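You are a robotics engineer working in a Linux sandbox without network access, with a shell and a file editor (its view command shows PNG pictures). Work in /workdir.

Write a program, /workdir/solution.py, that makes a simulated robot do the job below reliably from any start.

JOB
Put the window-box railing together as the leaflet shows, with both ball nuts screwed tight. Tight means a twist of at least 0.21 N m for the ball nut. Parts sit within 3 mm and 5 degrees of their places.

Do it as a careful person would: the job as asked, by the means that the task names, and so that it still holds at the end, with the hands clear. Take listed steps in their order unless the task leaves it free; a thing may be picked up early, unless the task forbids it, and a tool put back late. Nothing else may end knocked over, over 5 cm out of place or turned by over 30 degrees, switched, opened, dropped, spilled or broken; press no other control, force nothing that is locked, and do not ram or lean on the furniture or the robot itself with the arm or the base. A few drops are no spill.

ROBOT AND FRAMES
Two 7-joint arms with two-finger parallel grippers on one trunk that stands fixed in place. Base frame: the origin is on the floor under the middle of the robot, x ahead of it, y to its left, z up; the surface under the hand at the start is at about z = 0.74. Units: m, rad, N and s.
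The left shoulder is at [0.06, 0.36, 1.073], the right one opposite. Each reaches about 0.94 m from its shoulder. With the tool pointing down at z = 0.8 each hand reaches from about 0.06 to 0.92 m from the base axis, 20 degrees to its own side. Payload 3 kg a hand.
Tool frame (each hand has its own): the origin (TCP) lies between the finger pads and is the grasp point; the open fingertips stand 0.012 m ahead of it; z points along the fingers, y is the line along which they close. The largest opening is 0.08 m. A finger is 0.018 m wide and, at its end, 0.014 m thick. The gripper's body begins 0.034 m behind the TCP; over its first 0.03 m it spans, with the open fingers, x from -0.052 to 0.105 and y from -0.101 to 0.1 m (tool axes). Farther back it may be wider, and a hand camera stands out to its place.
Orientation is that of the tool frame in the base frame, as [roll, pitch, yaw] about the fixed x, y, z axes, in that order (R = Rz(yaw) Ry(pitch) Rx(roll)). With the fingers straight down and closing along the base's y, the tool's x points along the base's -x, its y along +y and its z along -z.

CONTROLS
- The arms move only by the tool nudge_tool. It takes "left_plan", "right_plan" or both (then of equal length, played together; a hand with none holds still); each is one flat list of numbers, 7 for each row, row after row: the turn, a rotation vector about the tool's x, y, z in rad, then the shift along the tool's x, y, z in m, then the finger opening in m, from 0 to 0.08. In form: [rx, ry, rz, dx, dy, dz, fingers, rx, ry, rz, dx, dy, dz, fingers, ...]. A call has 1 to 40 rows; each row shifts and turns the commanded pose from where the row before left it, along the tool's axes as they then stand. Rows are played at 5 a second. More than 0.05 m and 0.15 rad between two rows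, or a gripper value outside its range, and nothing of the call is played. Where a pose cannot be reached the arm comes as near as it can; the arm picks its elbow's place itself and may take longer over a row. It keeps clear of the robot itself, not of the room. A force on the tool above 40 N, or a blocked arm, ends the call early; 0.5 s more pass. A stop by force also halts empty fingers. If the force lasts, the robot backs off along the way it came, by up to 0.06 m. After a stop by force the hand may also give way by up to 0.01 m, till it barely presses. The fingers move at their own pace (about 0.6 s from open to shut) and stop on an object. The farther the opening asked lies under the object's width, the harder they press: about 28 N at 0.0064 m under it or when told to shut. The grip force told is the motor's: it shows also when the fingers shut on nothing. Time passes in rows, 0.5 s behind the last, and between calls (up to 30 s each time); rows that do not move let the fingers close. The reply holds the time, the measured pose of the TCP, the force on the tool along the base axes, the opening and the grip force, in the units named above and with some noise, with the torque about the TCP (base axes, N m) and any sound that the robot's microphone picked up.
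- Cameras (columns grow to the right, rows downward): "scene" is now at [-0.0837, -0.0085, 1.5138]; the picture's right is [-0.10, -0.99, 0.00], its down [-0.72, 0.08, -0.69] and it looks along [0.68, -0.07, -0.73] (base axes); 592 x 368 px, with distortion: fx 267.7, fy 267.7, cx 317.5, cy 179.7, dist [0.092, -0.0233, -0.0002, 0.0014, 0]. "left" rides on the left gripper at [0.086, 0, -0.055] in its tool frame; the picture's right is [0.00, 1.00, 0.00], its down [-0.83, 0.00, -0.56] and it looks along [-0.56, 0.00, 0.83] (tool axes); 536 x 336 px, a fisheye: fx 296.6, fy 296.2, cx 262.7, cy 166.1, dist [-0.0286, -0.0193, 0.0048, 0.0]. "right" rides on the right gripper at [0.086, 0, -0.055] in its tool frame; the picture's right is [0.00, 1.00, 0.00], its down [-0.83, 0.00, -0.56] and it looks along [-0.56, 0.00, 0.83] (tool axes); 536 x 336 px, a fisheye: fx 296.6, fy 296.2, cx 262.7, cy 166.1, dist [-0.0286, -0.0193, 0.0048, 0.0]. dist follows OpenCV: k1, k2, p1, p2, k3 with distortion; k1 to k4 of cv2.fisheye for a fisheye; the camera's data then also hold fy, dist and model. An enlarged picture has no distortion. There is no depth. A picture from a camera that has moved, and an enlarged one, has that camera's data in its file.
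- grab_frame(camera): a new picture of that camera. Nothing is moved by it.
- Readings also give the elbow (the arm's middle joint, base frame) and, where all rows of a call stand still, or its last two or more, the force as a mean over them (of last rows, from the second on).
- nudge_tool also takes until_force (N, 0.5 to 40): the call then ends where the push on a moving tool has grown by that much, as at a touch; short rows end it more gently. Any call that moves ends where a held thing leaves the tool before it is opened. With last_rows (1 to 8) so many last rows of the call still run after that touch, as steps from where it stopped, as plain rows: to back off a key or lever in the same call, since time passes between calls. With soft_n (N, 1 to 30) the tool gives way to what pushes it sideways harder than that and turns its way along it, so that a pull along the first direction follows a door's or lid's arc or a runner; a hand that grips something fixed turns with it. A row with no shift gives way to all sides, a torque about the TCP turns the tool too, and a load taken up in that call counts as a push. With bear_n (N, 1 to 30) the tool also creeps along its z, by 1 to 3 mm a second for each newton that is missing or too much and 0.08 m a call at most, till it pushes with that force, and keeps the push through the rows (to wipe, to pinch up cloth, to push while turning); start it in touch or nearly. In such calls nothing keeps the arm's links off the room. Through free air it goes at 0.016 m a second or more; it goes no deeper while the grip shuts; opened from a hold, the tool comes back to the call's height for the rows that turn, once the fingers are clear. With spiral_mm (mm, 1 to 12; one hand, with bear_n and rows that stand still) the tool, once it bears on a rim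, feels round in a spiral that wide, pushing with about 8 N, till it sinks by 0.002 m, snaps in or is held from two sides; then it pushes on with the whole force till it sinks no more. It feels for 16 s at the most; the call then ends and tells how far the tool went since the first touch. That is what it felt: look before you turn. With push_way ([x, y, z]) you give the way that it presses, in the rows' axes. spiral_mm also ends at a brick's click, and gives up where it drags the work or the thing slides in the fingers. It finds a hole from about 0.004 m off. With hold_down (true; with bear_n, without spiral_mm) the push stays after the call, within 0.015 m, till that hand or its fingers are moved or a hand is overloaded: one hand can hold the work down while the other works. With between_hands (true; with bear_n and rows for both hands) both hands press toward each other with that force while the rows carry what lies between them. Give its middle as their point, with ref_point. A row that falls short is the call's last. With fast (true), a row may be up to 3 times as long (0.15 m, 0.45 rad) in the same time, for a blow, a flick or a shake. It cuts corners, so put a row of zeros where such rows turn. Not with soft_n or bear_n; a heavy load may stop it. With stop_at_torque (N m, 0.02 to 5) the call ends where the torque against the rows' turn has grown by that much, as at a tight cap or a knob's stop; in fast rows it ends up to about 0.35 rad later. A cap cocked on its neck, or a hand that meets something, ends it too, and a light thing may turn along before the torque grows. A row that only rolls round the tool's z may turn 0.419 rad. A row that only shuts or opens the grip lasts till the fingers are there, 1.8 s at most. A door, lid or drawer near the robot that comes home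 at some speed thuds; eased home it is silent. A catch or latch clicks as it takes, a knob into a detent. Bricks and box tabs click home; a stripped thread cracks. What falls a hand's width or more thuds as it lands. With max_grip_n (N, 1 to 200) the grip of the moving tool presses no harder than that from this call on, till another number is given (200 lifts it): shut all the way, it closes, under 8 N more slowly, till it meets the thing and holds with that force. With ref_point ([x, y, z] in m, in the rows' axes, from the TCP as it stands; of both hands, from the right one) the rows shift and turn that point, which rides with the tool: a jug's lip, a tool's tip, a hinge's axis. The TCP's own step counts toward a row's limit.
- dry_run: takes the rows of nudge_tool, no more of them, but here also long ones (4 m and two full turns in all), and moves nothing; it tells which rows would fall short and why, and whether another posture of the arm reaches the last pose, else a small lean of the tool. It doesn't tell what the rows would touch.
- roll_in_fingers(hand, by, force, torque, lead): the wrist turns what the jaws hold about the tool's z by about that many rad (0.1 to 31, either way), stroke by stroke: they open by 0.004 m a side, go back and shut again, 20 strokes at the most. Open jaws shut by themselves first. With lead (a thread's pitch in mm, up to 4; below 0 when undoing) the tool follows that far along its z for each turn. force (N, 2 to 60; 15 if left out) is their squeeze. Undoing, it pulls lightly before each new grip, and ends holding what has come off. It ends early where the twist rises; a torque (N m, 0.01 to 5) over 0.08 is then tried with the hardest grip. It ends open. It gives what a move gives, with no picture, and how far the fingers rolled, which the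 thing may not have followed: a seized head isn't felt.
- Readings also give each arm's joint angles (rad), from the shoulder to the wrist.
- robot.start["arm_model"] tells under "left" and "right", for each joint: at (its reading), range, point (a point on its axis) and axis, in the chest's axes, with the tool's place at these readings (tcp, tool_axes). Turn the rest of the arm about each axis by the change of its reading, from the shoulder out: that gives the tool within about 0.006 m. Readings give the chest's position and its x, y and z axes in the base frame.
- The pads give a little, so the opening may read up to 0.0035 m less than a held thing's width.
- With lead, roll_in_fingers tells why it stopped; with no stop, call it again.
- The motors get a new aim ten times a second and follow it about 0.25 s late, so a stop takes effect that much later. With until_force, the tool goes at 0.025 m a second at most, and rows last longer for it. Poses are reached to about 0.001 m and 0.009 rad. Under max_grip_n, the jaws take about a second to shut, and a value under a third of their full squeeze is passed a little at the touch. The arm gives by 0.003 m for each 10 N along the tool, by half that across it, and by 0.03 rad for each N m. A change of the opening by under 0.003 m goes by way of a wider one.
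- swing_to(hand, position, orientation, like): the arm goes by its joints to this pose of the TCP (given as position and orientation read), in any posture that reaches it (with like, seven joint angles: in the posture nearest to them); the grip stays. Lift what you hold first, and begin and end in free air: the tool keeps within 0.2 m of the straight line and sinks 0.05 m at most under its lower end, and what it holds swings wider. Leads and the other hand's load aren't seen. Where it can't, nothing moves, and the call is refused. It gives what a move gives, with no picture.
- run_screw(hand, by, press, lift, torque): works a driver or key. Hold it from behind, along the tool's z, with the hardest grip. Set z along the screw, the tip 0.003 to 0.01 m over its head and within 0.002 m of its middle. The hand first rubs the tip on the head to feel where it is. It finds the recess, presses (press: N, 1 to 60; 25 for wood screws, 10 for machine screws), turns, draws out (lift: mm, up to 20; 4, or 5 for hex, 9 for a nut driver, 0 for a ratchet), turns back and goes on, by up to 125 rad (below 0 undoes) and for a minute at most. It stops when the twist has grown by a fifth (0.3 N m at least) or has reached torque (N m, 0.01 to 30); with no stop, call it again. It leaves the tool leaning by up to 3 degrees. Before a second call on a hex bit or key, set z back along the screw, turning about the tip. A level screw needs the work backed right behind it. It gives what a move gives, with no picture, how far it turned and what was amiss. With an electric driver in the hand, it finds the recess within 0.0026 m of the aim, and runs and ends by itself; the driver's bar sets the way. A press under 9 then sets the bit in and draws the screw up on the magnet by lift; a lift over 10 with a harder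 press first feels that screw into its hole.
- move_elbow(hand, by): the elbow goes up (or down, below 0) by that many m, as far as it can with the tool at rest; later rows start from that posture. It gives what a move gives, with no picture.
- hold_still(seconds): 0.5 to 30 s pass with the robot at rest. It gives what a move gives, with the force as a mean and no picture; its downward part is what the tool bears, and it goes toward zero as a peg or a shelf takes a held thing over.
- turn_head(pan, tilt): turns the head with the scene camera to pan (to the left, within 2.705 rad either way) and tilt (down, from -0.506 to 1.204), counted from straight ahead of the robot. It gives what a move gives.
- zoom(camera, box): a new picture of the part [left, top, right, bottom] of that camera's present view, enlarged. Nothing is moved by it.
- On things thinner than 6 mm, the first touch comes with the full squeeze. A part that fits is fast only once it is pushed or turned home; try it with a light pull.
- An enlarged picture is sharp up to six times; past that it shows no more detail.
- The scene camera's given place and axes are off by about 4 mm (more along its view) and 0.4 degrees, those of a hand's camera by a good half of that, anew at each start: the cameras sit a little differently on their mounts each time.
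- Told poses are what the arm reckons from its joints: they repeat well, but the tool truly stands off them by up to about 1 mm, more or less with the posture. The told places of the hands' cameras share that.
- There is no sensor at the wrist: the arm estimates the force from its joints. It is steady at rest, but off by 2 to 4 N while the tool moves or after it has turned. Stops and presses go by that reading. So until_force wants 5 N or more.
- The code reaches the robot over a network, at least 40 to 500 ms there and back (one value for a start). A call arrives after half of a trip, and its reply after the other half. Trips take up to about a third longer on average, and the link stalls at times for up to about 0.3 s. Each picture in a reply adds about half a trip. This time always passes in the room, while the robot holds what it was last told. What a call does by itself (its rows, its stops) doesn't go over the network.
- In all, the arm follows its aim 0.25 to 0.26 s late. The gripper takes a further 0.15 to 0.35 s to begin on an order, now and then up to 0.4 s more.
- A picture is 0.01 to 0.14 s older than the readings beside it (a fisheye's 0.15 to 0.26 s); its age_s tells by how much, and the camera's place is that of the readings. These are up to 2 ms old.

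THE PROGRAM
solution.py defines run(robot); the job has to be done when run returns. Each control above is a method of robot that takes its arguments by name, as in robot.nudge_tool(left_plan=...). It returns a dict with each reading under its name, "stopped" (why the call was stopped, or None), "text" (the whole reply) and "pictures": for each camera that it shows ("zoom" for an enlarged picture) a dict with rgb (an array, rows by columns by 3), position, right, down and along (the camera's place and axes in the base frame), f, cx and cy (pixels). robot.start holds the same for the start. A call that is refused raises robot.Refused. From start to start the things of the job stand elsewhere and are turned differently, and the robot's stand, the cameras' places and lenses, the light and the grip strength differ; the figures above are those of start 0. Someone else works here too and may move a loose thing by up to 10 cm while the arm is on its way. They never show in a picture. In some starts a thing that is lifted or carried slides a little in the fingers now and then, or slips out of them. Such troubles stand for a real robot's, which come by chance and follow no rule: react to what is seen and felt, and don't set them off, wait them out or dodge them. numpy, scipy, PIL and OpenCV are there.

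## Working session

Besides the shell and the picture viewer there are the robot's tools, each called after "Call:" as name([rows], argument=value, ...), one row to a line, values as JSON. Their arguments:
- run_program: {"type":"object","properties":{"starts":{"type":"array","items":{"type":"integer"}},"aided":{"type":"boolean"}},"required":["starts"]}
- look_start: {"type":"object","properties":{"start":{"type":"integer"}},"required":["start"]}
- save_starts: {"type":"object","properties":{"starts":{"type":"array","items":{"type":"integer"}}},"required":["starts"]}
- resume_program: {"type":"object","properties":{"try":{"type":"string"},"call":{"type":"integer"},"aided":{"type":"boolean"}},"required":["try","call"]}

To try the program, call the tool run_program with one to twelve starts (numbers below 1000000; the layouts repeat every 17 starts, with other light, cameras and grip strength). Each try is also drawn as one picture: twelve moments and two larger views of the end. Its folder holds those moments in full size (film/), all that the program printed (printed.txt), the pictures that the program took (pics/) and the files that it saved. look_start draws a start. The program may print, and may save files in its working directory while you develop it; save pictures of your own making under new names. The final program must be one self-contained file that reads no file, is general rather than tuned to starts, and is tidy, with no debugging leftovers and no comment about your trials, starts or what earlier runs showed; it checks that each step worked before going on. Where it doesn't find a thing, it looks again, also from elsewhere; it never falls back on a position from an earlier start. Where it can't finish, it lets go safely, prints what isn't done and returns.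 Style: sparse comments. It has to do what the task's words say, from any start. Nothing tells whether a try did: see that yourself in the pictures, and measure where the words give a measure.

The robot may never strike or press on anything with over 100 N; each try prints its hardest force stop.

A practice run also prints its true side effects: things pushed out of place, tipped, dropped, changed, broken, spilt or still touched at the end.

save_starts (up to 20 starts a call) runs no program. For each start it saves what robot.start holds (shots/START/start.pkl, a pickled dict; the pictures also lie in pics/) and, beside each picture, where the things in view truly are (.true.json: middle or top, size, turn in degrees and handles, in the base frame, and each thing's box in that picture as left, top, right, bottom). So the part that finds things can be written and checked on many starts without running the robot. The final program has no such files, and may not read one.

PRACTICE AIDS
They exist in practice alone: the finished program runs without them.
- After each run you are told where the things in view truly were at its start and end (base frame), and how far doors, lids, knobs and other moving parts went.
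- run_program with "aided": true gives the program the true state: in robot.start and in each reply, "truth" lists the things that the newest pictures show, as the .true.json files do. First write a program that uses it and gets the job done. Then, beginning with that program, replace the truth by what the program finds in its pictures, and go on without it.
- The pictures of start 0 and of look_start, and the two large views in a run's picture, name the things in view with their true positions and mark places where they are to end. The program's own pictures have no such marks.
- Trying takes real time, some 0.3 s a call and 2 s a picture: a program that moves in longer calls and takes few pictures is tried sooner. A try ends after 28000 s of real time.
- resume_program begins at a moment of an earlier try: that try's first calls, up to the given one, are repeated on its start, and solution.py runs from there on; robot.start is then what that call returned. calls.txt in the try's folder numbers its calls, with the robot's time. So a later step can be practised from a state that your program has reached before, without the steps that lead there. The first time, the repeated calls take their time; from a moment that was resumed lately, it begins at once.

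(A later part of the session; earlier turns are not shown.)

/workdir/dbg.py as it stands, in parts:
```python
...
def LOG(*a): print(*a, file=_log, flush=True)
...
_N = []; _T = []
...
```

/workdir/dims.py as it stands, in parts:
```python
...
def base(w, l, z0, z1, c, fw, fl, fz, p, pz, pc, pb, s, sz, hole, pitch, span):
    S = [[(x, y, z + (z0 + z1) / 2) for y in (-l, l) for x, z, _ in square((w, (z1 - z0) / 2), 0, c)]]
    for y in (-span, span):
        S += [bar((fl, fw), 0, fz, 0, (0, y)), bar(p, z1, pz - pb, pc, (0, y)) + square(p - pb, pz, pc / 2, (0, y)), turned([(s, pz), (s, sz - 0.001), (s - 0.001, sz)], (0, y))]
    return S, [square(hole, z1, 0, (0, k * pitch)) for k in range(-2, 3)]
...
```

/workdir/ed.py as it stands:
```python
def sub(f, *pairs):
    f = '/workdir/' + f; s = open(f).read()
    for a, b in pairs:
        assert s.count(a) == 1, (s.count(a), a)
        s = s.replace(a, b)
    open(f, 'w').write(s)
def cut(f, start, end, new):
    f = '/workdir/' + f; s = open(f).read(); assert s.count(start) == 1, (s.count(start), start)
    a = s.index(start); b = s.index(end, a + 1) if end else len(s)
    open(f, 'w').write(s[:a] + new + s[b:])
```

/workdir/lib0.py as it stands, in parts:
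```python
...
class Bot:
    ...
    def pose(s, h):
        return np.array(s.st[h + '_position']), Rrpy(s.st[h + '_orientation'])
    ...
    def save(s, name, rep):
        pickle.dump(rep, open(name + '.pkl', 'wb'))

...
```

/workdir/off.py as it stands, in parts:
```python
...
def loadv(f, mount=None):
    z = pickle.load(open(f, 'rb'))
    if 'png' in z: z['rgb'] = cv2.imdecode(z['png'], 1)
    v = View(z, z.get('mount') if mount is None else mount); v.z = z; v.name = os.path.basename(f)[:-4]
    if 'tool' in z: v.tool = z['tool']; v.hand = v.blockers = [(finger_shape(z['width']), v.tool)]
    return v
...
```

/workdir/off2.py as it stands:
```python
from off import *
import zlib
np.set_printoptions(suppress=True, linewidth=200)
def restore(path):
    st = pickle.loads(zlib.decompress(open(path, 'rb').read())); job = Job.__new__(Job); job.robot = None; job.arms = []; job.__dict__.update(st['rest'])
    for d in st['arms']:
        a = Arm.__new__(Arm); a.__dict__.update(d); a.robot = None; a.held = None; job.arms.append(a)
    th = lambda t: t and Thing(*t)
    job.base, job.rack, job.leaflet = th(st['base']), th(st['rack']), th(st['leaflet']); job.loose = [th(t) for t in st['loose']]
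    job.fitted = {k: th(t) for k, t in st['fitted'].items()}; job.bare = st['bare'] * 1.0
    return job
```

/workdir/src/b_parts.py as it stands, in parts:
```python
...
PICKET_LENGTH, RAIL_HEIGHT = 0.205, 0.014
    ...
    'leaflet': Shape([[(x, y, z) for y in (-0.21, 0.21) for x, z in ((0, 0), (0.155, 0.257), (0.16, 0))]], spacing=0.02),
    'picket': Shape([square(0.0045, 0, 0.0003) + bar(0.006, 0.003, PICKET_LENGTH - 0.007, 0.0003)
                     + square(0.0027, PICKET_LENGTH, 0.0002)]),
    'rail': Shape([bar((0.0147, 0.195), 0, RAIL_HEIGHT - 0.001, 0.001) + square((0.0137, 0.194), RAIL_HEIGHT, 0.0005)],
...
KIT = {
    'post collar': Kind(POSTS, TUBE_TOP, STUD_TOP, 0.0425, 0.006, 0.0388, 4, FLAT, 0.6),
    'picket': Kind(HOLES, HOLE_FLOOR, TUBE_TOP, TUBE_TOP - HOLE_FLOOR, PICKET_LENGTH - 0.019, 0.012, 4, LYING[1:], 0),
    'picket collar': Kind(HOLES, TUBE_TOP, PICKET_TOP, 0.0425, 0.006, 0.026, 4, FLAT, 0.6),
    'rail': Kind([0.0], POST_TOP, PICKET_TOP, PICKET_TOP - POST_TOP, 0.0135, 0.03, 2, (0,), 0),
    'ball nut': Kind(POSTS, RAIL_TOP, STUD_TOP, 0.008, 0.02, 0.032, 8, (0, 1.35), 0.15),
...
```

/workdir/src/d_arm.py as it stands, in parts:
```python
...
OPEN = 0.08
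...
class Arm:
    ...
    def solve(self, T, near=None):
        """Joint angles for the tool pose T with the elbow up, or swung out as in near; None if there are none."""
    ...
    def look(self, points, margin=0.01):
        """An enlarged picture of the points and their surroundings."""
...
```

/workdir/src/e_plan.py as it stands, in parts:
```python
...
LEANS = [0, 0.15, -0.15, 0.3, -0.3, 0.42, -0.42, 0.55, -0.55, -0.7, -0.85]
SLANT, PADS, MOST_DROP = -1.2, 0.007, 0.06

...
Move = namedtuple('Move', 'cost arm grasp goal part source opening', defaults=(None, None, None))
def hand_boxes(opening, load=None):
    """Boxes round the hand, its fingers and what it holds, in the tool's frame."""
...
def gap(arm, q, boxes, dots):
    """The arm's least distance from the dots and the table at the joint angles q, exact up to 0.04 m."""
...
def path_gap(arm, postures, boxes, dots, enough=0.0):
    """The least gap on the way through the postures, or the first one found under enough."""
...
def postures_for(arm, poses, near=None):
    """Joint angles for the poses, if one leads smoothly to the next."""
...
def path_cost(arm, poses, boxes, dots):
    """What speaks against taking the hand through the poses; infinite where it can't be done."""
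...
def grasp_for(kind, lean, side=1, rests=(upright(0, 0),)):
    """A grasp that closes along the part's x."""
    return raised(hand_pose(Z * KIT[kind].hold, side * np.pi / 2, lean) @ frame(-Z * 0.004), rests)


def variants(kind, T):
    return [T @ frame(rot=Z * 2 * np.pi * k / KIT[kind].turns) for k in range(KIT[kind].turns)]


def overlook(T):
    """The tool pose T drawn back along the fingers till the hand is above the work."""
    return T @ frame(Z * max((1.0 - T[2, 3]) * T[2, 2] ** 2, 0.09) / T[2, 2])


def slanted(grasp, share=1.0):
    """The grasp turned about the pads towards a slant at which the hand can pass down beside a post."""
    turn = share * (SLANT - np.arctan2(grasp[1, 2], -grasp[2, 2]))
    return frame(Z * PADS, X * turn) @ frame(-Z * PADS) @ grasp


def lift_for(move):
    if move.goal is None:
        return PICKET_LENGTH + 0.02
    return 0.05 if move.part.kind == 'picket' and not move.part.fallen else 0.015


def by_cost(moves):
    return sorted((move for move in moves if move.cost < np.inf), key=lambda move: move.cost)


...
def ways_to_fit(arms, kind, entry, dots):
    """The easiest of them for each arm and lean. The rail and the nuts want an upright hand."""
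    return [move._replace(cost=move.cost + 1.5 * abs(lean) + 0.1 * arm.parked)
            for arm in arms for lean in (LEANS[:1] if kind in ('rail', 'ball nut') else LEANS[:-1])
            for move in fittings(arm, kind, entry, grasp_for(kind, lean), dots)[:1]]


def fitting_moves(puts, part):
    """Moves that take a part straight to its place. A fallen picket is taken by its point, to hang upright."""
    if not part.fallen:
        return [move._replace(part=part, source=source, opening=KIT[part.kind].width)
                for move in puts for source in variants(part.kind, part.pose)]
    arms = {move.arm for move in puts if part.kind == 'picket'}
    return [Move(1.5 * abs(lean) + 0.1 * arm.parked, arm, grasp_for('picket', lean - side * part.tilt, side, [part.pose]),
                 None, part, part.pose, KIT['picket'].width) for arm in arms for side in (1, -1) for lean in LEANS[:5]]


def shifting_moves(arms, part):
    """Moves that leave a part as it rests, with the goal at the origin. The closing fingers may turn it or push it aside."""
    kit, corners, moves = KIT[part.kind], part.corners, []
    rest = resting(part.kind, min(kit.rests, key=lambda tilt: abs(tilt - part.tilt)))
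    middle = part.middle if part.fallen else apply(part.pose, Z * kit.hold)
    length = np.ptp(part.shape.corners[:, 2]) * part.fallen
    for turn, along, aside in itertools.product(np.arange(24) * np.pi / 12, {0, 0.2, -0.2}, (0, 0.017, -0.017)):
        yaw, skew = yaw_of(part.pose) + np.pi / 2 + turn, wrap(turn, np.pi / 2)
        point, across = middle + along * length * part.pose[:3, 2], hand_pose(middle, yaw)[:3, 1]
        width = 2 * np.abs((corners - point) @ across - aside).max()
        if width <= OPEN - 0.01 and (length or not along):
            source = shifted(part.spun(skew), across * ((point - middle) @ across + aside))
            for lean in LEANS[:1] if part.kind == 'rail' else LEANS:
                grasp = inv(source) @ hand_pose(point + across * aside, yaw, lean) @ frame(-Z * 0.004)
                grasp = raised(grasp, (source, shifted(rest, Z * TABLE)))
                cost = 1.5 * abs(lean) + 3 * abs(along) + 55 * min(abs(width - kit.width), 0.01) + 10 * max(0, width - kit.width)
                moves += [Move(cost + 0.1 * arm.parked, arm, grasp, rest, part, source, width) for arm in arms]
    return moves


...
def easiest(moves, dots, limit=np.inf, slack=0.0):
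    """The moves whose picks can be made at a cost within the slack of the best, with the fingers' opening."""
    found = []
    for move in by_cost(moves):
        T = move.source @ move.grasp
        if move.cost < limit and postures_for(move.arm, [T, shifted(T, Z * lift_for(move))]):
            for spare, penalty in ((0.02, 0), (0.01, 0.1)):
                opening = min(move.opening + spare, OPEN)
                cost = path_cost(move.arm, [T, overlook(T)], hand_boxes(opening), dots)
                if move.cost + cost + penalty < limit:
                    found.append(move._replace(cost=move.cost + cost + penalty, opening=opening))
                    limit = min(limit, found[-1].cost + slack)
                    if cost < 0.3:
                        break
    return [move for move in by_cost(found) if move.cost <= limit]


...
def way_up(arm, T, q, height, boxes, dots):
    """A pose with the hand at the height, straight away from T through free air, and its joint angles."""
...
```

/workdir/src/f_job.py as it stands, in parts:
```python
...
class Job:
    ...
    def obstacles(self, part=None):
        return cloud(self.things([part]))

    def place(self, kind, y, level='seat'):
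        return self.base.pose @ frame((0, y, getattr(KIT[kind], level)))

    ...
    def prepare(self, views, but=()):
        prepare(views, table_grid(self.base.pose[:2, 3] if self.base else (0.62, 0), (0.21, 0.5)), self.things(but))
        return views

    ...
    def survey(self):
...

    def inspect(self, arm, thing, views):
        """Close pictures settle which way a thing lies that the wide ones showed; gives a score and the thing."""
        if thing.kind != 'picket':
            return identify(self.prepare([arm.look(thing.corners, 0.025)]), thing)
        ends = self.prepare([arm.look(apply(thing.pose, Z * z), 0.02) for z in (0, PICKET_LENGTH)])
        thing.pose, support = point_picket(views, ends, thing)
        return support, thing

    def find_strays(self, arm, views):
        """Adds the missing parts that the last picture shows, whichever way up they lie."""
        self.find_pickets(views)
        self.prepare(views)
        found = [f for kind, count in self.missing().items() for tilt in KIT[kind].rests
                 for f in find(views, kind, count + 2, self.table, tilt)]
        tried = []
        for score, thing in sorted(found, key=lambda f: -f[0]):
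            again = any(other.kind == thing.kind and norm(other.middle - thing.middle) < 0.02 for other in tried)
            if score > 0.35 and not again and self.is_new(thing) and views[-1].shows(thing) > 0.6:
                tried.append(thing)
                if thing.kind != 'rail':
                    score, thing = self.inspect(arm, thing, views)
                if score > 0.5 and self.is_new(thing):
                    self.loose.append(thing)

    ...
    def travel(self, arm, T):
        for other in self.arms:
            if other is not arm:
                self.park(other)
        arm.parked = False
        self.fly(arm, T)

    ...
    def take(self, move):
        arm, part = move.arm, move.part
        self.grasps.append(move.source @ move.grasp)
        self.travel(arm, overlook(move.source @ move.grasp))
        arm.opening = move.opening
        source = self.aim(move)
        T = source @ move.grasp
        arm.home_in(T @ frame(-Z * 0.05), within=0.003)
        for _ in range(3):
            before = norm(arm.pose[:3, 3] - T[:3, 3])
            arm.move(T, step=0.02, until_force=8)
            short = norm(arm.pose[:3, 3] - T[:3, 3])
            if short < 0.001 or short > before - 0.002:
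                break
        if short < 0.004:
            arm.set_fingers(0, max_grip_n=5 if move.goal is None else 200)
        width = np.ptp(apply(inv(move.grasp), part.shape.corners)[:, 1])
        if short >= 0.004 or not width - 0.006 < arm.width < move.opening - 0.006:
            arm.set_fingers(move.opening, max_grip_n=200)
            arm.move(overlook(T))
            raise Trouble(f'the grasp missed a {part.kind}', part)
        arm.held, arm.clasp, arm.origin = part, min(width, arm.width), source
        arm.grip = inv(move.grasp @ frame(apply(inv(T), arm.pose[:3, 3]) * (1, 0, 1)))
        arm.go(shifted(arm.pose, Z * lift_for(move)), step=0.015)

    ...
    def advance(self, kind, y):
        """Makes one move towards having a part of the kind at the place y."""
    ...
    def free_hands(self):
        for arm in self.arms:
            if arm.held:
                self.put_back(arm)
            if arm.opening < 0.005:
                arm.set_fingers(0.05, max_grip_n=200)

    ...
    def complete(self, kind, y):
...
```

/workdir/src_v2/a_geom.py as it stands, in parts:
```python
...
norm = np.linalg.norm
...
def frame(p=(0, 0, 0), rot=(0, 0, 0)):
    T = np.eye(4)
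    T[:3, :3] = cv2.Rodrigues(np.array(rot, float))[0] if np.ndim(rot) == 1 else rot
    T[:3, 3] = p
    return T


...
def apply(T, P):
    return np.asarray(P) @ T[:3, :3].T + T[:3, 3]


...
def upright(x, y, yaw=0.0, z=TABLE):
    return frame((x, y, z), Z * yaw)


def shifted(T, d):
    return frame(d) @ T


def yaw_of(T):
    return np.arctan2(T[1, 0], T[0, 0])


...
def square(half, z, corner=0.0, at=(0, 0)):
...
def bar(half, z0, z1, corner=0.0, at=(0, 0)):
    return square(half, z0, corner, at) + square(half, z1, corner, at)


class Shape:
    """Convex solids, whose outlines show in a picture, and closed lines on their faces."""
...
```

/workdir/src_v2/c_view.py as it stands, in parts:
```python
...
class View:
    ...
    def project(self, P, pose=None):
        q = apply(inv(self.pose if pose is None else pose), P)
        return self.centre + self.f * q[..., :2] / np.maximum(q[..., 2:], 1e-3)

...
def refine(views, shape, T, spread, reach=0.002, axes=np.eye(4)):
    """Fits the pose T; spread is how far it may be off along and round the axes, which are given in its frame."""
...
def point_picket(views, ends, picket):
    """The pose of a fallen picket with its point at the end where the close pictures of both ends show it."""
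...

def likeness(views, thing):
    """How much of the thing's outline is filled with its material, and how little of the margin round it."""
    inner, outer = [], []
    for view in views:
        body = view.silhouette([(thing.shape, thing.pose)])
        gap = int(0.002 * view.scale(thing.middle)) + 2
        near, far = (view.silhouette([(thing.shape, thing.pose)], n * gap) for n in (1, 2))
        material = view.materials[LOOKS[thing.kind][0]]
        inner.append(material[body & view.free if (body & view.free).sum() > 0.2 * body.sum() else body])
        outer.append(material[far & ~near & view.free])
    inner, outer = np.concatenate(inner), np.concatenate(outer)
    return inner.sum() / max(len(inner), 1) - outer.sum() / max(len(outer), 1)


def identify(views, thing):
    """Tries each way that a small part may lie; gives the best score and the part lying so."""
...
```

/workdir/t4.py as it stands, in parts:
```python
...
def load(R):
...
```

View /tmp/m.png

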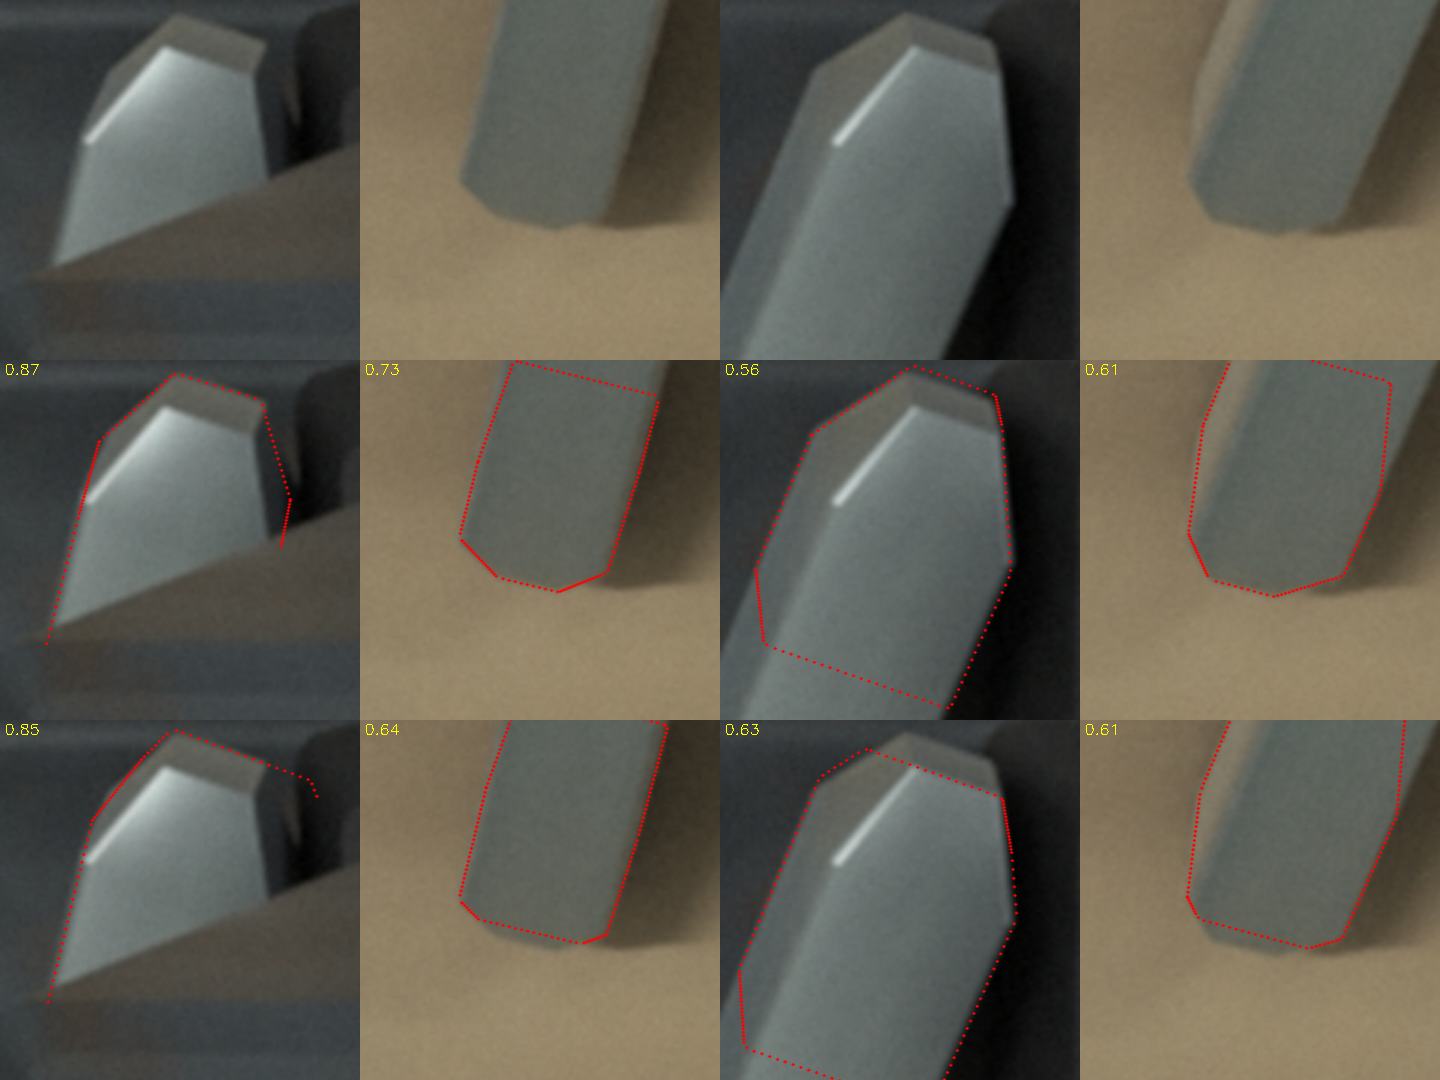

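```bash
cd /workdir && grep -h "sight.* picket d" runs/022_start[04]/log.txt | head -4; grep -l "sight" runs/*/log.txt | head -3; ls runs | head -30; grep -h "measure picket d" runs/022_start0/log.txt; ls pics | head
```

```text
     fit v034_sight measure picket d[-0.7, 1.3, -0.4, -10.0, -1.5, -0.6] s 0.88 like 0.70
     fit v034_sight measure picket d[-0.6, 1.1, -0.3, -24.0, -1.2, -0.6] s 0.90 like 0.70
     fit v037_sight measure picket d[-0.6, 0.6, 0.6, 0.2, -0.6, -0.6] s 0.90 like 0.65
     fit v037_sight measure picket d[-0.7, -0.1, 0.3, -18.7, -1.3, -0.2] s 0.89 like 0.65
runs/009_start4/log.txt
runs/011_start4/log.txt
runs/014_start4/log.txt
002_start1
003_start0
004_start0
005_start0
006_start0
006_start13
007_start0
007_start1
007_start7
008_start0
009_start4
010_start4
011_start4
012_start4
013_start4
014_start4
015_start4
016_start4
017_start2
017_start3
018_start3
019_start0
019_start1
019_start10
019_start11
019_start12
019_start13
019_start14
019_start5
019_start6
     fit v034_sight measure picket d[-0.7, 1.3, -0.4, -10.0, -1.5, -0.6] s 0.88 like 0.70
     fit v034_sight measure picket d[-0.6, 1.1, -0.3, -24.0, -1.2, -0.6] s 0.90 like 0.70
     fit v037_sight measure picket d[-0.6, 0.6, 0.6, 0.2, -0.6, -0.6] s 0.90 like 0.65
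     fit v037_sight measure picket d[-0.7, -0.1, 0.3, -18.7, -1.3, -0.2] s 0.89 like 0.65
     fit v040_sight measure picket d[-0.6, 1.3, 0.3, -12.3, -1.1, -0.9] s 0.93 like 0.63
     fit v040_sight measure picket d[-0.7, 1.3, -0.3, -26.2, -1.4, -0.3] s 0.88 like 0.64
     fit v043_sight measure picket d[-0.8, 1.7, -0.0, -1.6, -2.5, -0.1] s 0.92 like 0.68
     fit v043_sight measure picket d[-0.6, 0.1, -0.9, -50.5, -0.1, 0.2] s 0.79 like 0.71
     fit v046_sight measure picket d[-0.8, 0.9, 0.2, -1.9, -2.2, -0.1] s 0.88 like 0.69
     fit v046_sight measure picket d[-0.5, 0.6, 0.1, -44.4, 2.2, -0.2] s 0.79 like 0.73
a.png
a0.png
a7.png
arm16.png
arm4.png
b.png
bare0.png
bare1.png
d_baseL0.png
d_fin0.png
```

```bash
cd /workdir && cat > t19.py <<'EOF'
from off2 import *
ims = []
for f in ['runs/022_start0/v034_sight.pkl', 'runs/022_start0/v037_sight.pkl', 'runs/022_start0/v040_sight.pkl', 'runs/022_start0/v043_sight.pkl']:
    v = loadv(f); T = v.tool @ v.z['grip']
    c = v.project(apply(T, Z * 0.006)).astype(int); k = 6; h = 30
    im = cv2.resize(cv2.getRectSubPix(v.rgb, (2 * h, 2 * h), tuple(c + 0.5)), None, fx=k, fy=k, interpolation=cv2.INTER_CUBIC)
    ims.append((255 * (im / 255.) ** 0.7).astype(np.uint8))
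Image.fromarray(np.hstack(ims)).save('/tmp/m.png')
EOF
python3 t19.py; ls pics | tr '\n' ' '; python3 - <<'EOF'
import json
for t in json.load(open('/workdir/shots/4/pics/000_scene.true.json'))['things']:
    if t['name']=='picket': print(t); break
EOF
```

```text
a.png a0.png a7.png arm16.png arm4.png b.png bare0.png bare1.png d_baseL0.png d_fin0.png d_lc0.png d_nut0.png d_railL0.png d_sc0.png d_tip0.png leaf.png leaf2.png m_scene0.png m_scene1.png {'name': 'picket', 'centre': [0.5, 0.368, 0.848], 'size': [0.012, 0.012, 0.205], 'yaw': -61.0, 'tilt': 0, 'foot_top_z': [0.746, 0.951], 'box': [202, 172, 221, 206]}
```

View /tmp/m.png

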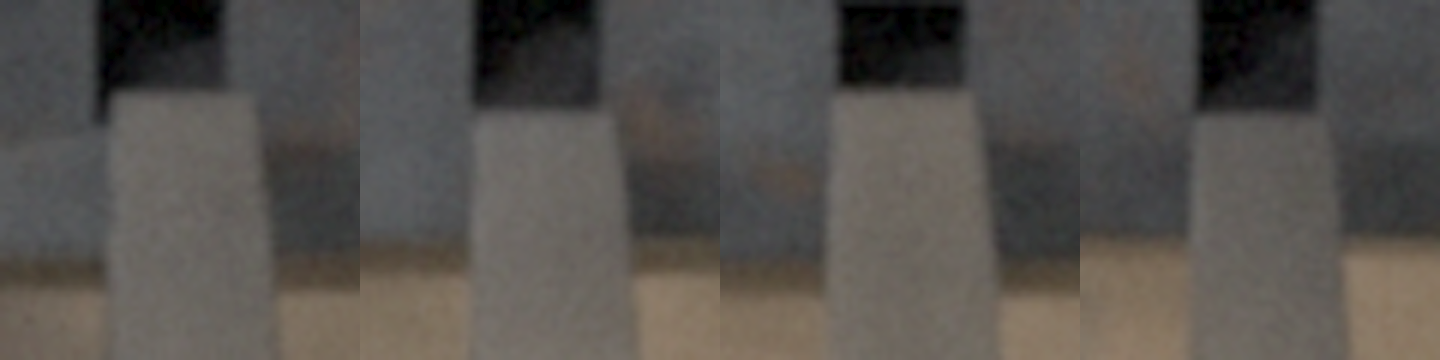

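```bash
cd /workdir && python3 -c "
from PIL import Image
for f in ('leaf','leaf2'): print(Image.open(f'pics/{f}.png').size)"
```

```text
(1608, 1072)
(1776, 560)
```

View /workdir/pics/leaf2.png

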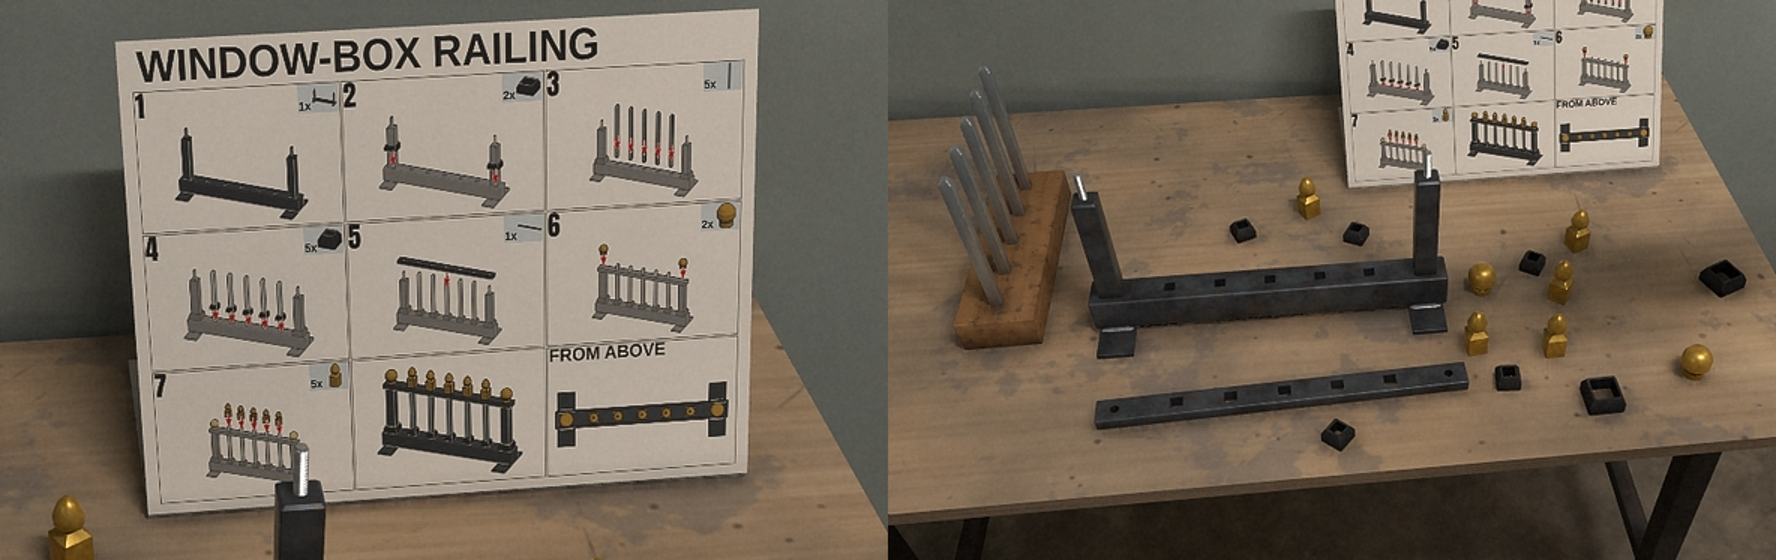

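```bash
cd /workdir && cat ed.py && cat t12.py && python3 - <<'EOF'
from ed import *
sub('src/b_parts.py', ("""Shape([square(0.0045, 0, 0.0003) + bar(0.006, 0.003, PICKET_LENGTH - 0.007, 0.0003)
                     + square(0.0027, PICKET_LENGTH, 0.0002)]),""", """Shape([bar(0.0027, 0, PICKET_LENGTH, 0.0002) + bar(0.006, 0.007, PICKET_LENGTH - 0.007, 0.0003)]),"""))
EOF
grep -n "point_picket" src/*.py dbg.py
```

```text
def sub(f, *pairs):
    f = '/workdir/' + f; s = open(f).read()
    for a, b in pairs:
        assert s.count(a) == 1, (s.count(a), a)
        s = s.replace(a, b)
    open(f, 'w').write(s)
def cut(f, start, end, new):
    f = '/workdir/' + f; s = open(f).read(); assert s.count(start) == 1, (s.count(start), start)
    a = s.index(start); b = s.index(end, a + 1) if end else len(s)
    open(f, 'w').write(s[:a] + new + s[b:])
from off2 import *
def dry(path):
    job = restore(path); t = time.time(); job.grasps, job.doubts = [], []
    if getattr(job, 'table', None) is None: job.table = np.ones(CELLS, bool)
    for a in job.arms: a.parked = True
    out = []
    def d(move): return f"{move.part.kind[0:2] if 'collar' not in move.part.kind else move.part.kind[:2] + 'c'}{move.arm.name[0].upper()}{move.cost:.1f}"
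    def route(move, T):
        a = move.arm; a.pose = shifted(move.source @ move.grasp, Z * lift_for(move)); a.joints = a.solve(a.pose); t = time.time()
        boxes = hand_boxes(KIT[move.part.kind].width, apply(inv(move.grasp), move.part.shape.dots))
        r = low_route(a, T, a.solve(T), boxes, job.obstacles(move.part), job.table)
        if r is None: return f'(HIGH {time.time() - t:.1f}s)'
        v = [s for s in r if s.ndim == 2]; v = v[-2] if len(v) > 1 else v[-1]
        return f'({len(r)}:{(v[:2, 3] - T[:2, 3])[0] * 100:.0f},{(v[:2, 3] - T[:2, 3])[1] * 100:.0f}' + (f' {time.time() - t:.1f}s' if time.time() - t > 1 else '') + ')'
    def fit_(move, y):
        out.append(d(move) + route(move, shifted(job.place(move.part.kind, y, 'entry'), Z * 0.025 - 0.055 * X * (move.part.kind == 'rail')) @ frame(rot=(inv(job.base.pose) @ move.goal)[:3, :3]) @ move.grasp)); job.loose.remove(move.part); job.fitted[move.part.kind, y] = Thing(move.part.kind, job.place(move.part.kind, y))
        for a in job.arms: a.parked = a is not move.arm
    def carry(move, there):
        out.append(f"[{d(move)}{route(move, shifted(move.goal, Z * 0.05) @ move.grasp)} {(move.part.middle - job.base.pose[:3, 3])[:2].round(2)}>{(there.middle - job.base.pose[:3, 3])[:2].round(2)} t{time.time() - t:.0f}]"); move.part.pose = there.pose
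        if len(out) > 45: raise Trouble('loop')
    job.fit, job.carry = fit_, carry
    try:
        for kind in KIT:
            for y in KIT[kind].places:
                while (kind, y) not in job.fitted: job.advance(kind, y)
    except Trouble as e: out.append(f'TROUBLE {e} {[(p.middle - job.base.pose[:3, 3])[:2].round(3) for p in job.loose if p.kind == kind]}')
    print(path.split('/')[1], job.base.pose[:2, 3].round(2), ' '.join(out), f'{time.time() - t:.0f}s', flush=True)
if __name__ == '__main__':
    for n in sys.argv[1:]:
        dry(sorted(glob.glob(f'runs/022_start{n}/s*.state') or glob.glob(f'runs/01[79]_start{n}/s*.state') or glob.glob(f'runs/009_start{n}/s*.state'))[0])
src/c_view.py:266:def point_picket(views, ends, picket):
src/f_job.py:139:        thing.pose, support = point_picket(views, ends, thing)
```

```bash
cd /workdir && python3 - <<'EOF'
from ed import *
cut('src/c_view.py', 'def point_picket(', 'def likeness(', '')
cut('src/f_job.py', '    def inspect(', '    def find_strays(', '''    def inspect(self, arm, thing, views):
        """Close pictures settle how a thing lies that the wide ones showed; gives a score and the thing."""
        if thing.kind != 'picket':
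            return identify(self.prepare([arm.look(thing.corners, 0.025)]), thing)
        ends = self.prepare([arm.look(apply(thing.pose, Z * z), 0.02) for z in (0, PICKET_LENGTH)])
        thing.pose, support = refine(views + ends, thing.shape, thing.pose, (0.003, 0.002, 0.004, 0.02, 0.02, 0.05), 0.005,
                                     frame(Z * PICKET_LENGTH / 2))
        return support, thing

''')
cut('src/e_plan.py', 'def fitting_moves(', 'def shifting_moves(', '''def fitting_moves(puts, part):
    """Moves that take a part straight to its place. A fallen picket is taken by either end, to hang upright."""
    if not part.fallen:
        return [move._replace(part=part, source=source, opening=KIT[part.kind].width)
                for move in puts for source in variants(part.kind, part.pose)]
    arms = {move.arm for move in puts if part.kind == 'picket'}
    ends = [(part.pose, part.tilt), (part.pose @ frame(Z * PICKET_LENGTH, Y * np.pi), np.pi - part.tilt)]
    return [Move(1.5 * abs(lean) + 0.1 * arm.parked, arm, grasp_for('picket', lean - side * tilt, side, [source]),
                 None, part, source, KIT['picket'].width)
            for arm in arms for source, tilt in ends for side in (1, -1) for lean in LEANS[:5]]


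''')
EOF
cat > exp9.py <<'EOF'

_rng = np.random.default_rng(); _S['drop'] = None
_take0, _call0, _swing0 = Job.take, Arm.call, Arm.swing
def _inj_take(self, move):
    _S['drop'] = None; _take0(self, move)
    p = 0 if move.part.fallen else {'picket': 0.4, 'rail': 0.3}.get(move.part.kind, 0.1)
    if _rng.random() < p: _S['drop'] = int(_rng.integers(0, 5))
def _inj_call(self, control, **k):
    if self.held and _S['drop'] is not None and control in ('nudge_tool', 'swing_to'):
        _S['drop'] -= 1
        if _S['drop'] < 0:
            _S['drop'] = None; LOG('INJECT', self.held.kind, np.round(self.pose[:3, 3], 3)); _N.append('drop')
            return _call0(self, 'nudge_tool', **{self.name + '_plan': [0, 0, 0, 0, 0, 0, self.width + 0.012] * 3 + [0] * 28})
    return _call0(self, control, **k)
Job.take, Arm.call = _inj_take, _inj_call
def _assemble(self):
    self.survey()
    for kind in KIT:
        for y in KIT[kind].places:
            if kind in ('picket collar', 'finial') and ('picket', y) not in self.fitted: continue
            if kind in ('ball nut', 'finial') and ('rail', 0.0) not in self.fitted: continue
            try: self.complete(kind, y)
            except (Trouble, SystemError) as e: _N.append(f'GAVE UP {kind} {e};'); _T.clear(); self.free_hands(); break
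Job.assemble = _assemble
EOF
cat > t20.py <<'EOF'
from off2 import *
job = restore('runs/022_start4/s0280.state'); job.grasps = []
job.fit = lambda m, y: print('fit', m.arm.name, m.cost, (m.source @ m.grasp).round(2))
job.carry = lambda m, there: print('carry', m.arm.name, m.cost, (m.source @ m.grasp).round(2), there.middle)
job.advance('picket', 0.112)
EOF
python3 t20.py; python3 mk.py runs/022_start4/s0280.state
```

```text
Traceback (most recent call last):
  File "/workdir/t20.py", line 5, in <module>
    job.advance('picket', 0.112)
    ~~~~~~~~~~~^^^^^^^^^^^^^^^^^
  File "/workdir/src/f_job.py", line 532, in advance
    raise Trouble(f'no {kind} can be reached', near=parts[0].middle)
off.Trouble: no picket can be reached
```

```bash
cd /workdir && cat > t20.py <<'EOF'
from off2 import *
job = restore('runs/022_start4/s0280.state'); job.grasps = []
def why(job, moves, part, n=40):
    dots = job.obstacles(part)
    for m in by_cost(moves)[:n]:
        T = m.source @ m.grasp; a = m.arm
        p1 = postures_for(a, [T]); p2 = postures_for(a, [T, shifted(T, Z * lift_for(m))]); p3 = postures_for(a, [T, overlook(T)])
        g = p1 and gap(a, p1[0], hand_boxes(m.opening + 0.01), dots); g3 = p3 and path_gap(a, p3, hand_boxes(m.opening + 0.01), dots)
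        print(a.name[0], round(m.cost, 2), T[:3, 3].round(3), 'yaw', round(np.degrees(yaw_of(T))), 'z', T[:3, 2].round(2), bool(p1), bool(p2), bool(p3), g and round(g, 4), g3 and round(g3, 4))
if __name__ == '__main__':
    print(job.base.pose[:3, 3], job.leaflet.pose[:3, 3], yaw_of(job.leaflet.pose))
    part = [p for p in job.loose if p.kind == 'picket'][0]
    puts = ways_to_fit(job.arms, 'picket', job.place('picket', 0.112, 'entry'), job.obstacles(part))
    why(job, [m for m in fitting_moves(puts, part) if m.arm.name == 'left'], part)
    why(job, [m for m in shifting_moves(job.arms, part) if m.arm.name == 'left'], part, 30)
EOF
python3 t20.py
```

```text
[0.63937348 0.09982267 0.74      ] [ 0.84185899 -0.20649883  0.74      ] 0.03150190944194872
l 0.0 [0.641 0.244 0.804] yaw 161 z [-0.02 -0.06 -1.  ] True True True -0.0415 -0.0415
l 0.0 [0.641 0.244 0.804] yaw -19 z [-0.02 -0.06 -1.  ] True True True -0.0415 -0.0415
l 0.0 [0.791 0.189 0.755] yaw -19 z [-0.02 -0.06 -1.  ] True True True -0.0127 -0.0127
l 0.0 [0.791 0.189 0.755] yaw 161 z [-0.02 -0.06 -1.  ] True True True -0.0127 -0.0127
l 0.22 [0.641 0.245 0.804] yaw 161 z [ 0.12 -0.11 -0.99] True True True -0.0432 -0.0432
l 0.22 [0.642 0.244 0.804] yaw 160 z [-0.16 -0.01 -0.99] True True True -0.0264 -0.0264
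l 0.22 [0.642 0.244 0.804] yaw -20 z [-0.16 -0.01 -0.99] True True True -0.0264 -0.0264
l 0.22 [0.641 0.245 0.804] yaw -19 z [ 0.12 -0.11 -0.99] True True True -0.0432 -0.0432
l 0.22 [0.792 0.188 0.755] yaw -20 z [-0.16 -0.01 -0.99] True True False 0.0047 None
l 0.22 [0.791 0.189 0.755] yaw -19 z [ 0.12 -0.11 -0.99] True True True -0.0386 -0.0386
l 0.22 [0.791 0.189 0.755] yaw 161 z [ 0.12 -0.11 -0.99] True True True -0.0386 -0.0386
l 0.22 [0.792 0.188 0.755] yaw 160 z [-0.16 -0.01 -0.99] True True False 0.0047 None
l 0.45 [0.64  0.245 0.803] yaw 162 z [ 0.26 -0.16 -0.95] True True True -0.0299 -0.0299
l 0.45 [0.643 0.244 0.803] yaw 160 z [-0.3   0.04 -0.95] True True True -0.0141 -0.0141
l 0.45 [0.643 0.244 0.803] yaw -20 z [-0.3   0.04 -0.95] True True True -0.0141 -0.0141
l 0.45 [0.64  0.245 0.803] yaw -18 z [ 0.26 -0.16 -0.95] False False False None None
l 0.45 [0.792 0.188 0.756] yaw -20 z [-0.3   0.04 -0.95] False False False None None
l 0.45 [0.79  0.189 0.756] yaw -18 z [ 0.26 -0.16 -0.95] True True True -0.0611 -0.0611
l 0.45 [0.79  0.189 0.756] yaw 162 z [ 0.26 -0.16 -0.95] True True True -0.061 -0.061
l 0.45 [0.792 0.188 0.756] yaw 160 z [-0.3   0.04 -0.95] False False False None None
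l 0.29 [0.718 0.216 0.785] yaw -19 z [-0.  0. -1.] True True True -0.0193 -0.0193
l 0.29 [0.718 0.216 0.785] yaw 161 z [ 0. -0. -1.] True True True -0.0194 -0.0194
l 0.52 [0.718 0.216 0.784] yaw -19 z [-0.14  0.05 -0.99] True True True -0.0172 -0.0172
l 0.52 [0.718 0.216 0.786] yaw -19 z [ 0.14 -0.05 -0.99] True True True -0.0147 -0.0147
l 0.52 [0.718 0.216 0.786] yaw 161 z [ 0.14 -0.05 -0.99] True True True -0.0147 -0.0147
l 0.52 [0.718 0.216 0.784] yaw 161 z [-0.14  0.05 -0.99] True True True -0.0172 -0.0172
l 0.74 [0.718 0.216 0.783] yaw -19 z [-0.28  0.1  -0.96] True True False -0.0023 None
l 0.74 [0.717 0.216 0.786] yaw -19 z [ 0.28 -0.1  -0.96] True True True -0.0169 -0.0169
l 0.74 [0.717 0.216 0.786] yaw 161 z [ 0.28 -0.1  -0.96] True True True -0.0169 -0.0169
l 0.74 [0.718 0.216 0.783] yaw 161 z [-0.28  0.1  -0.96] True True False -0.0023 None
l 0.92 [0.719 0.216 0.784] yaw -19 z [-0.39  0.13 -0.91] True True False 0.0151 None
l 0.92 [0.717 0.217 0.786] yaw -19 z [ 0.39 -0.13 -0.91] False False False None None
l 0.92 [0.717 0.217 0.786] yaw 161 z [ 0.39 -0.13 -0.91] True True True -0.0311 -0.0311
l 0.92 [0.719 0.216 0.784] yaw 161 z [-0.39  0.13 -0.91] True True False 0.0106 None
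l 0.93 [0.712 0.2   0.785] yaw -19 z [-0.  0. -1.] True True True -0.0177 -0.0177
l 0.93 [0.712 0.2   0.785] yaw 161 z [ 0. -0. -1.] True True True -0.0177 -0.0177
l 0.93 [0.724 0.232 0.785] yaw -19 z [-0.  0. -1.] True True True -0.021 -0.021
l 0.93 [0.724 0.232 0.785] yaw 161 z [ 0. -0. -1.] True True True -0.021 -0.021
l 1.0 [0.755 0.202 0.773] yaw -19 z [-0.  0. -1.] True True True -0.0358 -0.0358
l 1.0 [0.755 0.202 0.773] yaw 161 z [ 0. -0. -1.] True True True -0.0358 -0.0358
l 1.0 [0.681 0.23  0.797] yaw -19 z [-0.  0. -1.] True True True -0.0102 -0.0102
l 1.0 [0.681 0.23  0.797] yaw 161 z [ 0. -0. -1.] True True True -0.0102 -0.0102
l 1.0 [0.718 0.216 0.785] yaw -34 z [-0.  0. -1.] True True True -0.0193 -0.0193
l 1.0 [0.718 0.216 0.785] yaw 146 z [ 0. -0. -1.] True True True -0.0193 -0.0193
l 1.06 [0.718 0.217 0.785] yaw 176 z [ 0.  0. -1.] True True True -0.0193 -0.0193
l 1.06 [0.718 0.217 0.785] yaw -4 z [ 0.  0. -1.] True True True -0.0193 -0.0193
l 1.12 [0.72  0.215 0.784] yaw -19 z [-0.49  0.17 -0.85] True True False 0.0255 None
l 1.12 [0.717 0.217 0.786] yaw -19 z [ 0.49 -0.17 -0.85] False False False None None
l 1.12 [0.717 0.217 0.786] yaw 161 z [ 0.49 -0.17 -0.85] False False False None None
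l 1.12 [0.72  0.215 0.784] yaw 161 z [-0.49  0.17 -0.85] True True False 0.0228 None
```

```bash
cd /workdir && grep -n "overlook" src/*.py && python3 - <<'EOF'
from ed import *
cut('src/e_plan.py', 'def overlook(', 'def slanted(', '''def overlook(arm, T):
    """The tool pose T drawn back along the fingers till the hand is above the work, or a little where that is too far."""
    high = T @ frame(Z * max((1.0 - T[2, 3]) * T[2, 2] ** 2, 0.09) / T[2, 2])
    return high if arm.solve(high) is not None else T @ frame(-Z * PEEK)


''')
sub('src/e_plan.py', ("SLANT, PADS, MOST_DROP = -1.2, 0.007, 0.06", "SLANT, PADS, MOST_DROP, PEEK = -1.2, 0.007, 0.06, 0.06"),
 ("""            for spare, penalty in ((0.02, 0), (0.01, 0.1)):
                opening = min(move.opening + spare, OPEN)
                cost = path_cost(move.arm, [T, overlook(T)], hand_boxes(opening), dots)
""", """            over = overlook(move.arm, T)
            for spare, penalty in ((0.02, 0), (0.01, 0.1)):
                opening = min(move.opening + spare, OPEN)
                cost = path_cost(move.arm, [T, over], hand_boxes(opening), dots)
                if move.cost + cost < limit and norm((over - T)[:3, 3]) < PEEK + 0.01:
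                    cost += 0.6 if way_up(move.arm, over, move.arm.solve(over), 1.04, hand_boxes(opening), dots) else np.inf
"""))
sub('src/f_job.py', ("self.travel(arm, overlook(move.source @ move.grasp))", "self.travel(arm, overlook(arm, move.source @ move.grasp))"), ("arm.move(overlook(T))", "arm.move(overlook(arm, T))"))
sub('t20.py', ('overlook(T)', 'overlook(a, T)'))
EOF
cat > t21.py <<'EOF'
from off2 import *
job = restore(sys.argv[1]); job.grasps = []
job.fit = lambda m, y: print('fit', m.arm.name, m.cost, (m.source @ m.grasp).round(2))
job.carry = lambda m, there: print('carry', m.arm.name, m.cost, (m.source @ m.grasp).round(2), there.middle, m.opening)
kind, y = next((k, y) for k in KIT for y in KIT[k].places if (k, y) not in job.fitted); print(kind, y); t = time.time()
job.advance(kind, y); print(time.time() - t)
EOF
python3 t21.py runs/022_start4/s0280.state;  python3 t21.py runs/022_start9/s0965.state
```

```text
src/e_plan.py:103:def overlook(T):
src/e_plan.py:200:                cost = path_cost(move.arm, [T, overlook(T)], hand_boxes(opening), dots)
src/f_job.py:227:        self.travel(arm, overlook(move.source @ move.grasp))
src/f_job.py:243:            arm.move(overlook(T))
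picket 0.112
fit left 1.3092454475021134 [[-0.93  0.33 -0.16  0.79]
 [ 0.33  0.94 -0.01  0.19]
 [ 0.15 -0.07 -0.99  0.76]
 [ 0.    0.    0.    1.  ]]
0.6985540390014648
finial 0.112Traceback (most recent call last):
  File "/workdir/t21.py", line 6, in <module>
    job.advance(kind, y); print(time.time() - t)
    ~~~~~~~~~~~^^^^^^^^^
  File "/workdir/src/f_job.py", line 532, in advance
    raise Trouble(f'no {kind} can be reached', near=parts[0].middle)
off.Trouble: no finial can be reached
```

```bash
cd /workdir && cat > t22.py <<'EOF'
from t20 import *
job = restore('runs/022_start9/s0965.state'); job.grasps = []
print(job.base.pose[:3, 3], job.leaflet.pose[:3, 3], yaw_of(job.leaflet.pose), [(p.kind, p.middle, np.degrees(yaw_of(p.pose)), p.pose[:3, 2]) for p in job.loose])
part = job.loose[0]
ms = [m for m in shifting_moves(job.arms, part) if (m.source @ m.grasp)[0, 2] < -0.35]
print(len(ms)); why(job, ms, part, 40)
EOF
python3 t22.py
```

```text
[ 0.63939079 -0.00189499  0.74      ] [ 0.86256151 -0.25909671  0.74      ] 0.02143650691046695 [('finial', array([ 0.68919839, -0.1079541 ,  0.751     ]), np.float64(-19.79622964729638), array([-0.338676  , -0.94090306,  0.        ]))]
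240
r 1.51 [ 0.691 -0.107  0.757] yaw 25 z [-0.37 -0.17 -0.91] True True True -0.0436 -0.0436
r 1.51 [ 0.691 -0.107  0.757] yaw -155 z [-0.37 -0.17 -0.91] True True True -0.0435 -0.0435
r 1.52 [ 0.691 -0.109  0.757] yaw -20 z [-0.38  0.14 -0.91] True True True -0.0276 -0.0276
r 1.52 [ 0.691 -0.109  0.757] yaw 160 z [-0.38  0.14 -0.91] True True True -0.0276 -0.0276
r 1.55 [ 0.691 -0.108  0.757] yaw 10 z [-0.4  -0.07 -0.91] True True True -0.0394 -0.0394
r 1.55 [ 0.691 -0.108  0.757] yaw -170 z [-0.4  -0.07 -0.91] True True True -0.0394 -0.0394
r 1.55 [ 0.691 -0.108  0.757] yaw -5 z [-0.41  0.03 -0.91] True True True -0.0317 -0.0317
r 1.55 [ 0.691 -0.108  0.757] yaw 175 z [-0.41  0.03 -0.91] True True True -0.0317 -0.0317
l 1.61 [ 0.691 -0.107  0.757] yaw 25 z [-0.37 -0.17 -0.91] False False False None None
l 1.61 [ 0.691 -0.107  0.757] yaw -155 z [-0.37 -0.17 -0.91] False False False None None
l 1.62 [ 0.691 -0.109  0.757] yaw -20 z [-0.38  0.14 -0.91] False False False None None
l 1.62 [ 0.691 -0.109  0.757] yaw 160 z [-0.38  0.14 -0.91] False False False None None
r 1.62 [ 0.691 -0.107  0.757] yaw 40 z [-0.4  -0.34 -0.85] True True False -0.0587 None
r 1.62 [ 0.691 -0.107  0.757] yaw -140 z [-0.4  -0.34 -0.85] True True False -0.0587 None
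l 1.65 [ 0.691 -0.108  0.757] yaw 10 z [-0.4  -0.07 -0.91] False False False None None
l 1.65 [ 0.691 -0.108  0.757] yaw -170 z [-0.4  -0.07 -0.91] False False False None None
l 1.65 [ 0.691 -0.108  0.757] yaw -5 z [-0.41  0.03 -0.91] False False False None None
l 1.65 [ 0.691 -0.108  0.757] yaw 175 z [-0.41  0.03 -0.91] False False False None None
r 1.7 [ 0.691 -0.107  0.757] yaw 25 z [-0.47 -0.22 -0.85] False False False None None
r 1.7 [ 0.691 -0.107  0.757] yaw -155 z [-0.47 -0.22 -0.85] False False False None None
r 1.71 [ 0.691 -0.109  0.757] yaw -20 z [-0.49  0.18 -0.85] True True True -0.0122 -0.0122
r 1.71 [ 0.691 -0.109  0.757] yaw 160 z [-0.49  0.18 -0.85] True True True -0.0123 -0.0123
l 1.72 [ 0.691 -0.107  0.757] yaw 40 z [-0.4  -0.34 -0.85] False False False None None
l 1.72 [ 0.691 -0.107  0.757] yaw -140 z [-0.4  -0.34 -0.85] False False False None None
r 1.74 [ 0.691 -0.106  0.757] yaw -125 z [-0.37 -0.53 -0.76] False False False None None
r 1.75 [ 0.691 -0.108  0.757] yaw 10 z [-0.51 -0.09 -0.85] False False False None None
r 1.75 [ 0.691 -0.108  0.757] yaw -170 z [-0.51 -0.09 -0.85] False False False None None
r 1.75 [ 0.691 -0.108  0.757] yaw -5 z [-0.52  0.04 -0.85] True True False -0.0141 None
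r 1.75 [ 0.691 -0.108  0.757] yaw 175 z [-0.52  0.04 -0.85] True True False -0.0141 None
r 1.75 [ 0.691 -0.109  0.757] yaw -35 z [-0.43  0.3  -0.85] True True True -0.0158 -0.0158
r 1.75 [ 0.691 -0.109  0.757] yaw 145 z [-0.43  0.3  -0.85] True True True -0.0158 -0.0158
l 1.8 [ 0.691 -0.107  0.757] yaw 25 z [-0.47 -0.22 -0.85] False False False None None
l 1.8 [ 0.691 -0.107  0.757] yaw -155 z [-0.47 -0.22 -0.85] False False False None None
l 1.81 [ 0.691 -0.109  0.757] yaw -20 z [-0.49  0.18 -0.85] False False False None None
l 1.81 [ 0.691 -0.109  0.757] yaw 160 z [-0.49  0.18 -0.85] False False False None None
l 1.84 [ 0.691 -0.106  0.757] yaw -125 z [-0.37 -0.53 -0.76] False False False None None
r 1.84 [ 0.68  -0.094  0.757] yaw 40 z [-0.4  -0.34 -0.85] True True False -0.059 None
r 1.84 [ 0.68  -0.094  0.757] yaw -140 z [-0.4  -0.34 -0.85] True True False -0.059 None
l 1.85 [ 0.691 -0.108  0.757] yaw 10 z [-0.51 -0.09 -0.85] False False False None None
l 1.85 [ 0.691 -0.108  0.757] yaw -170 z [-0.51 -0.09 -0.85] False False False None None
```

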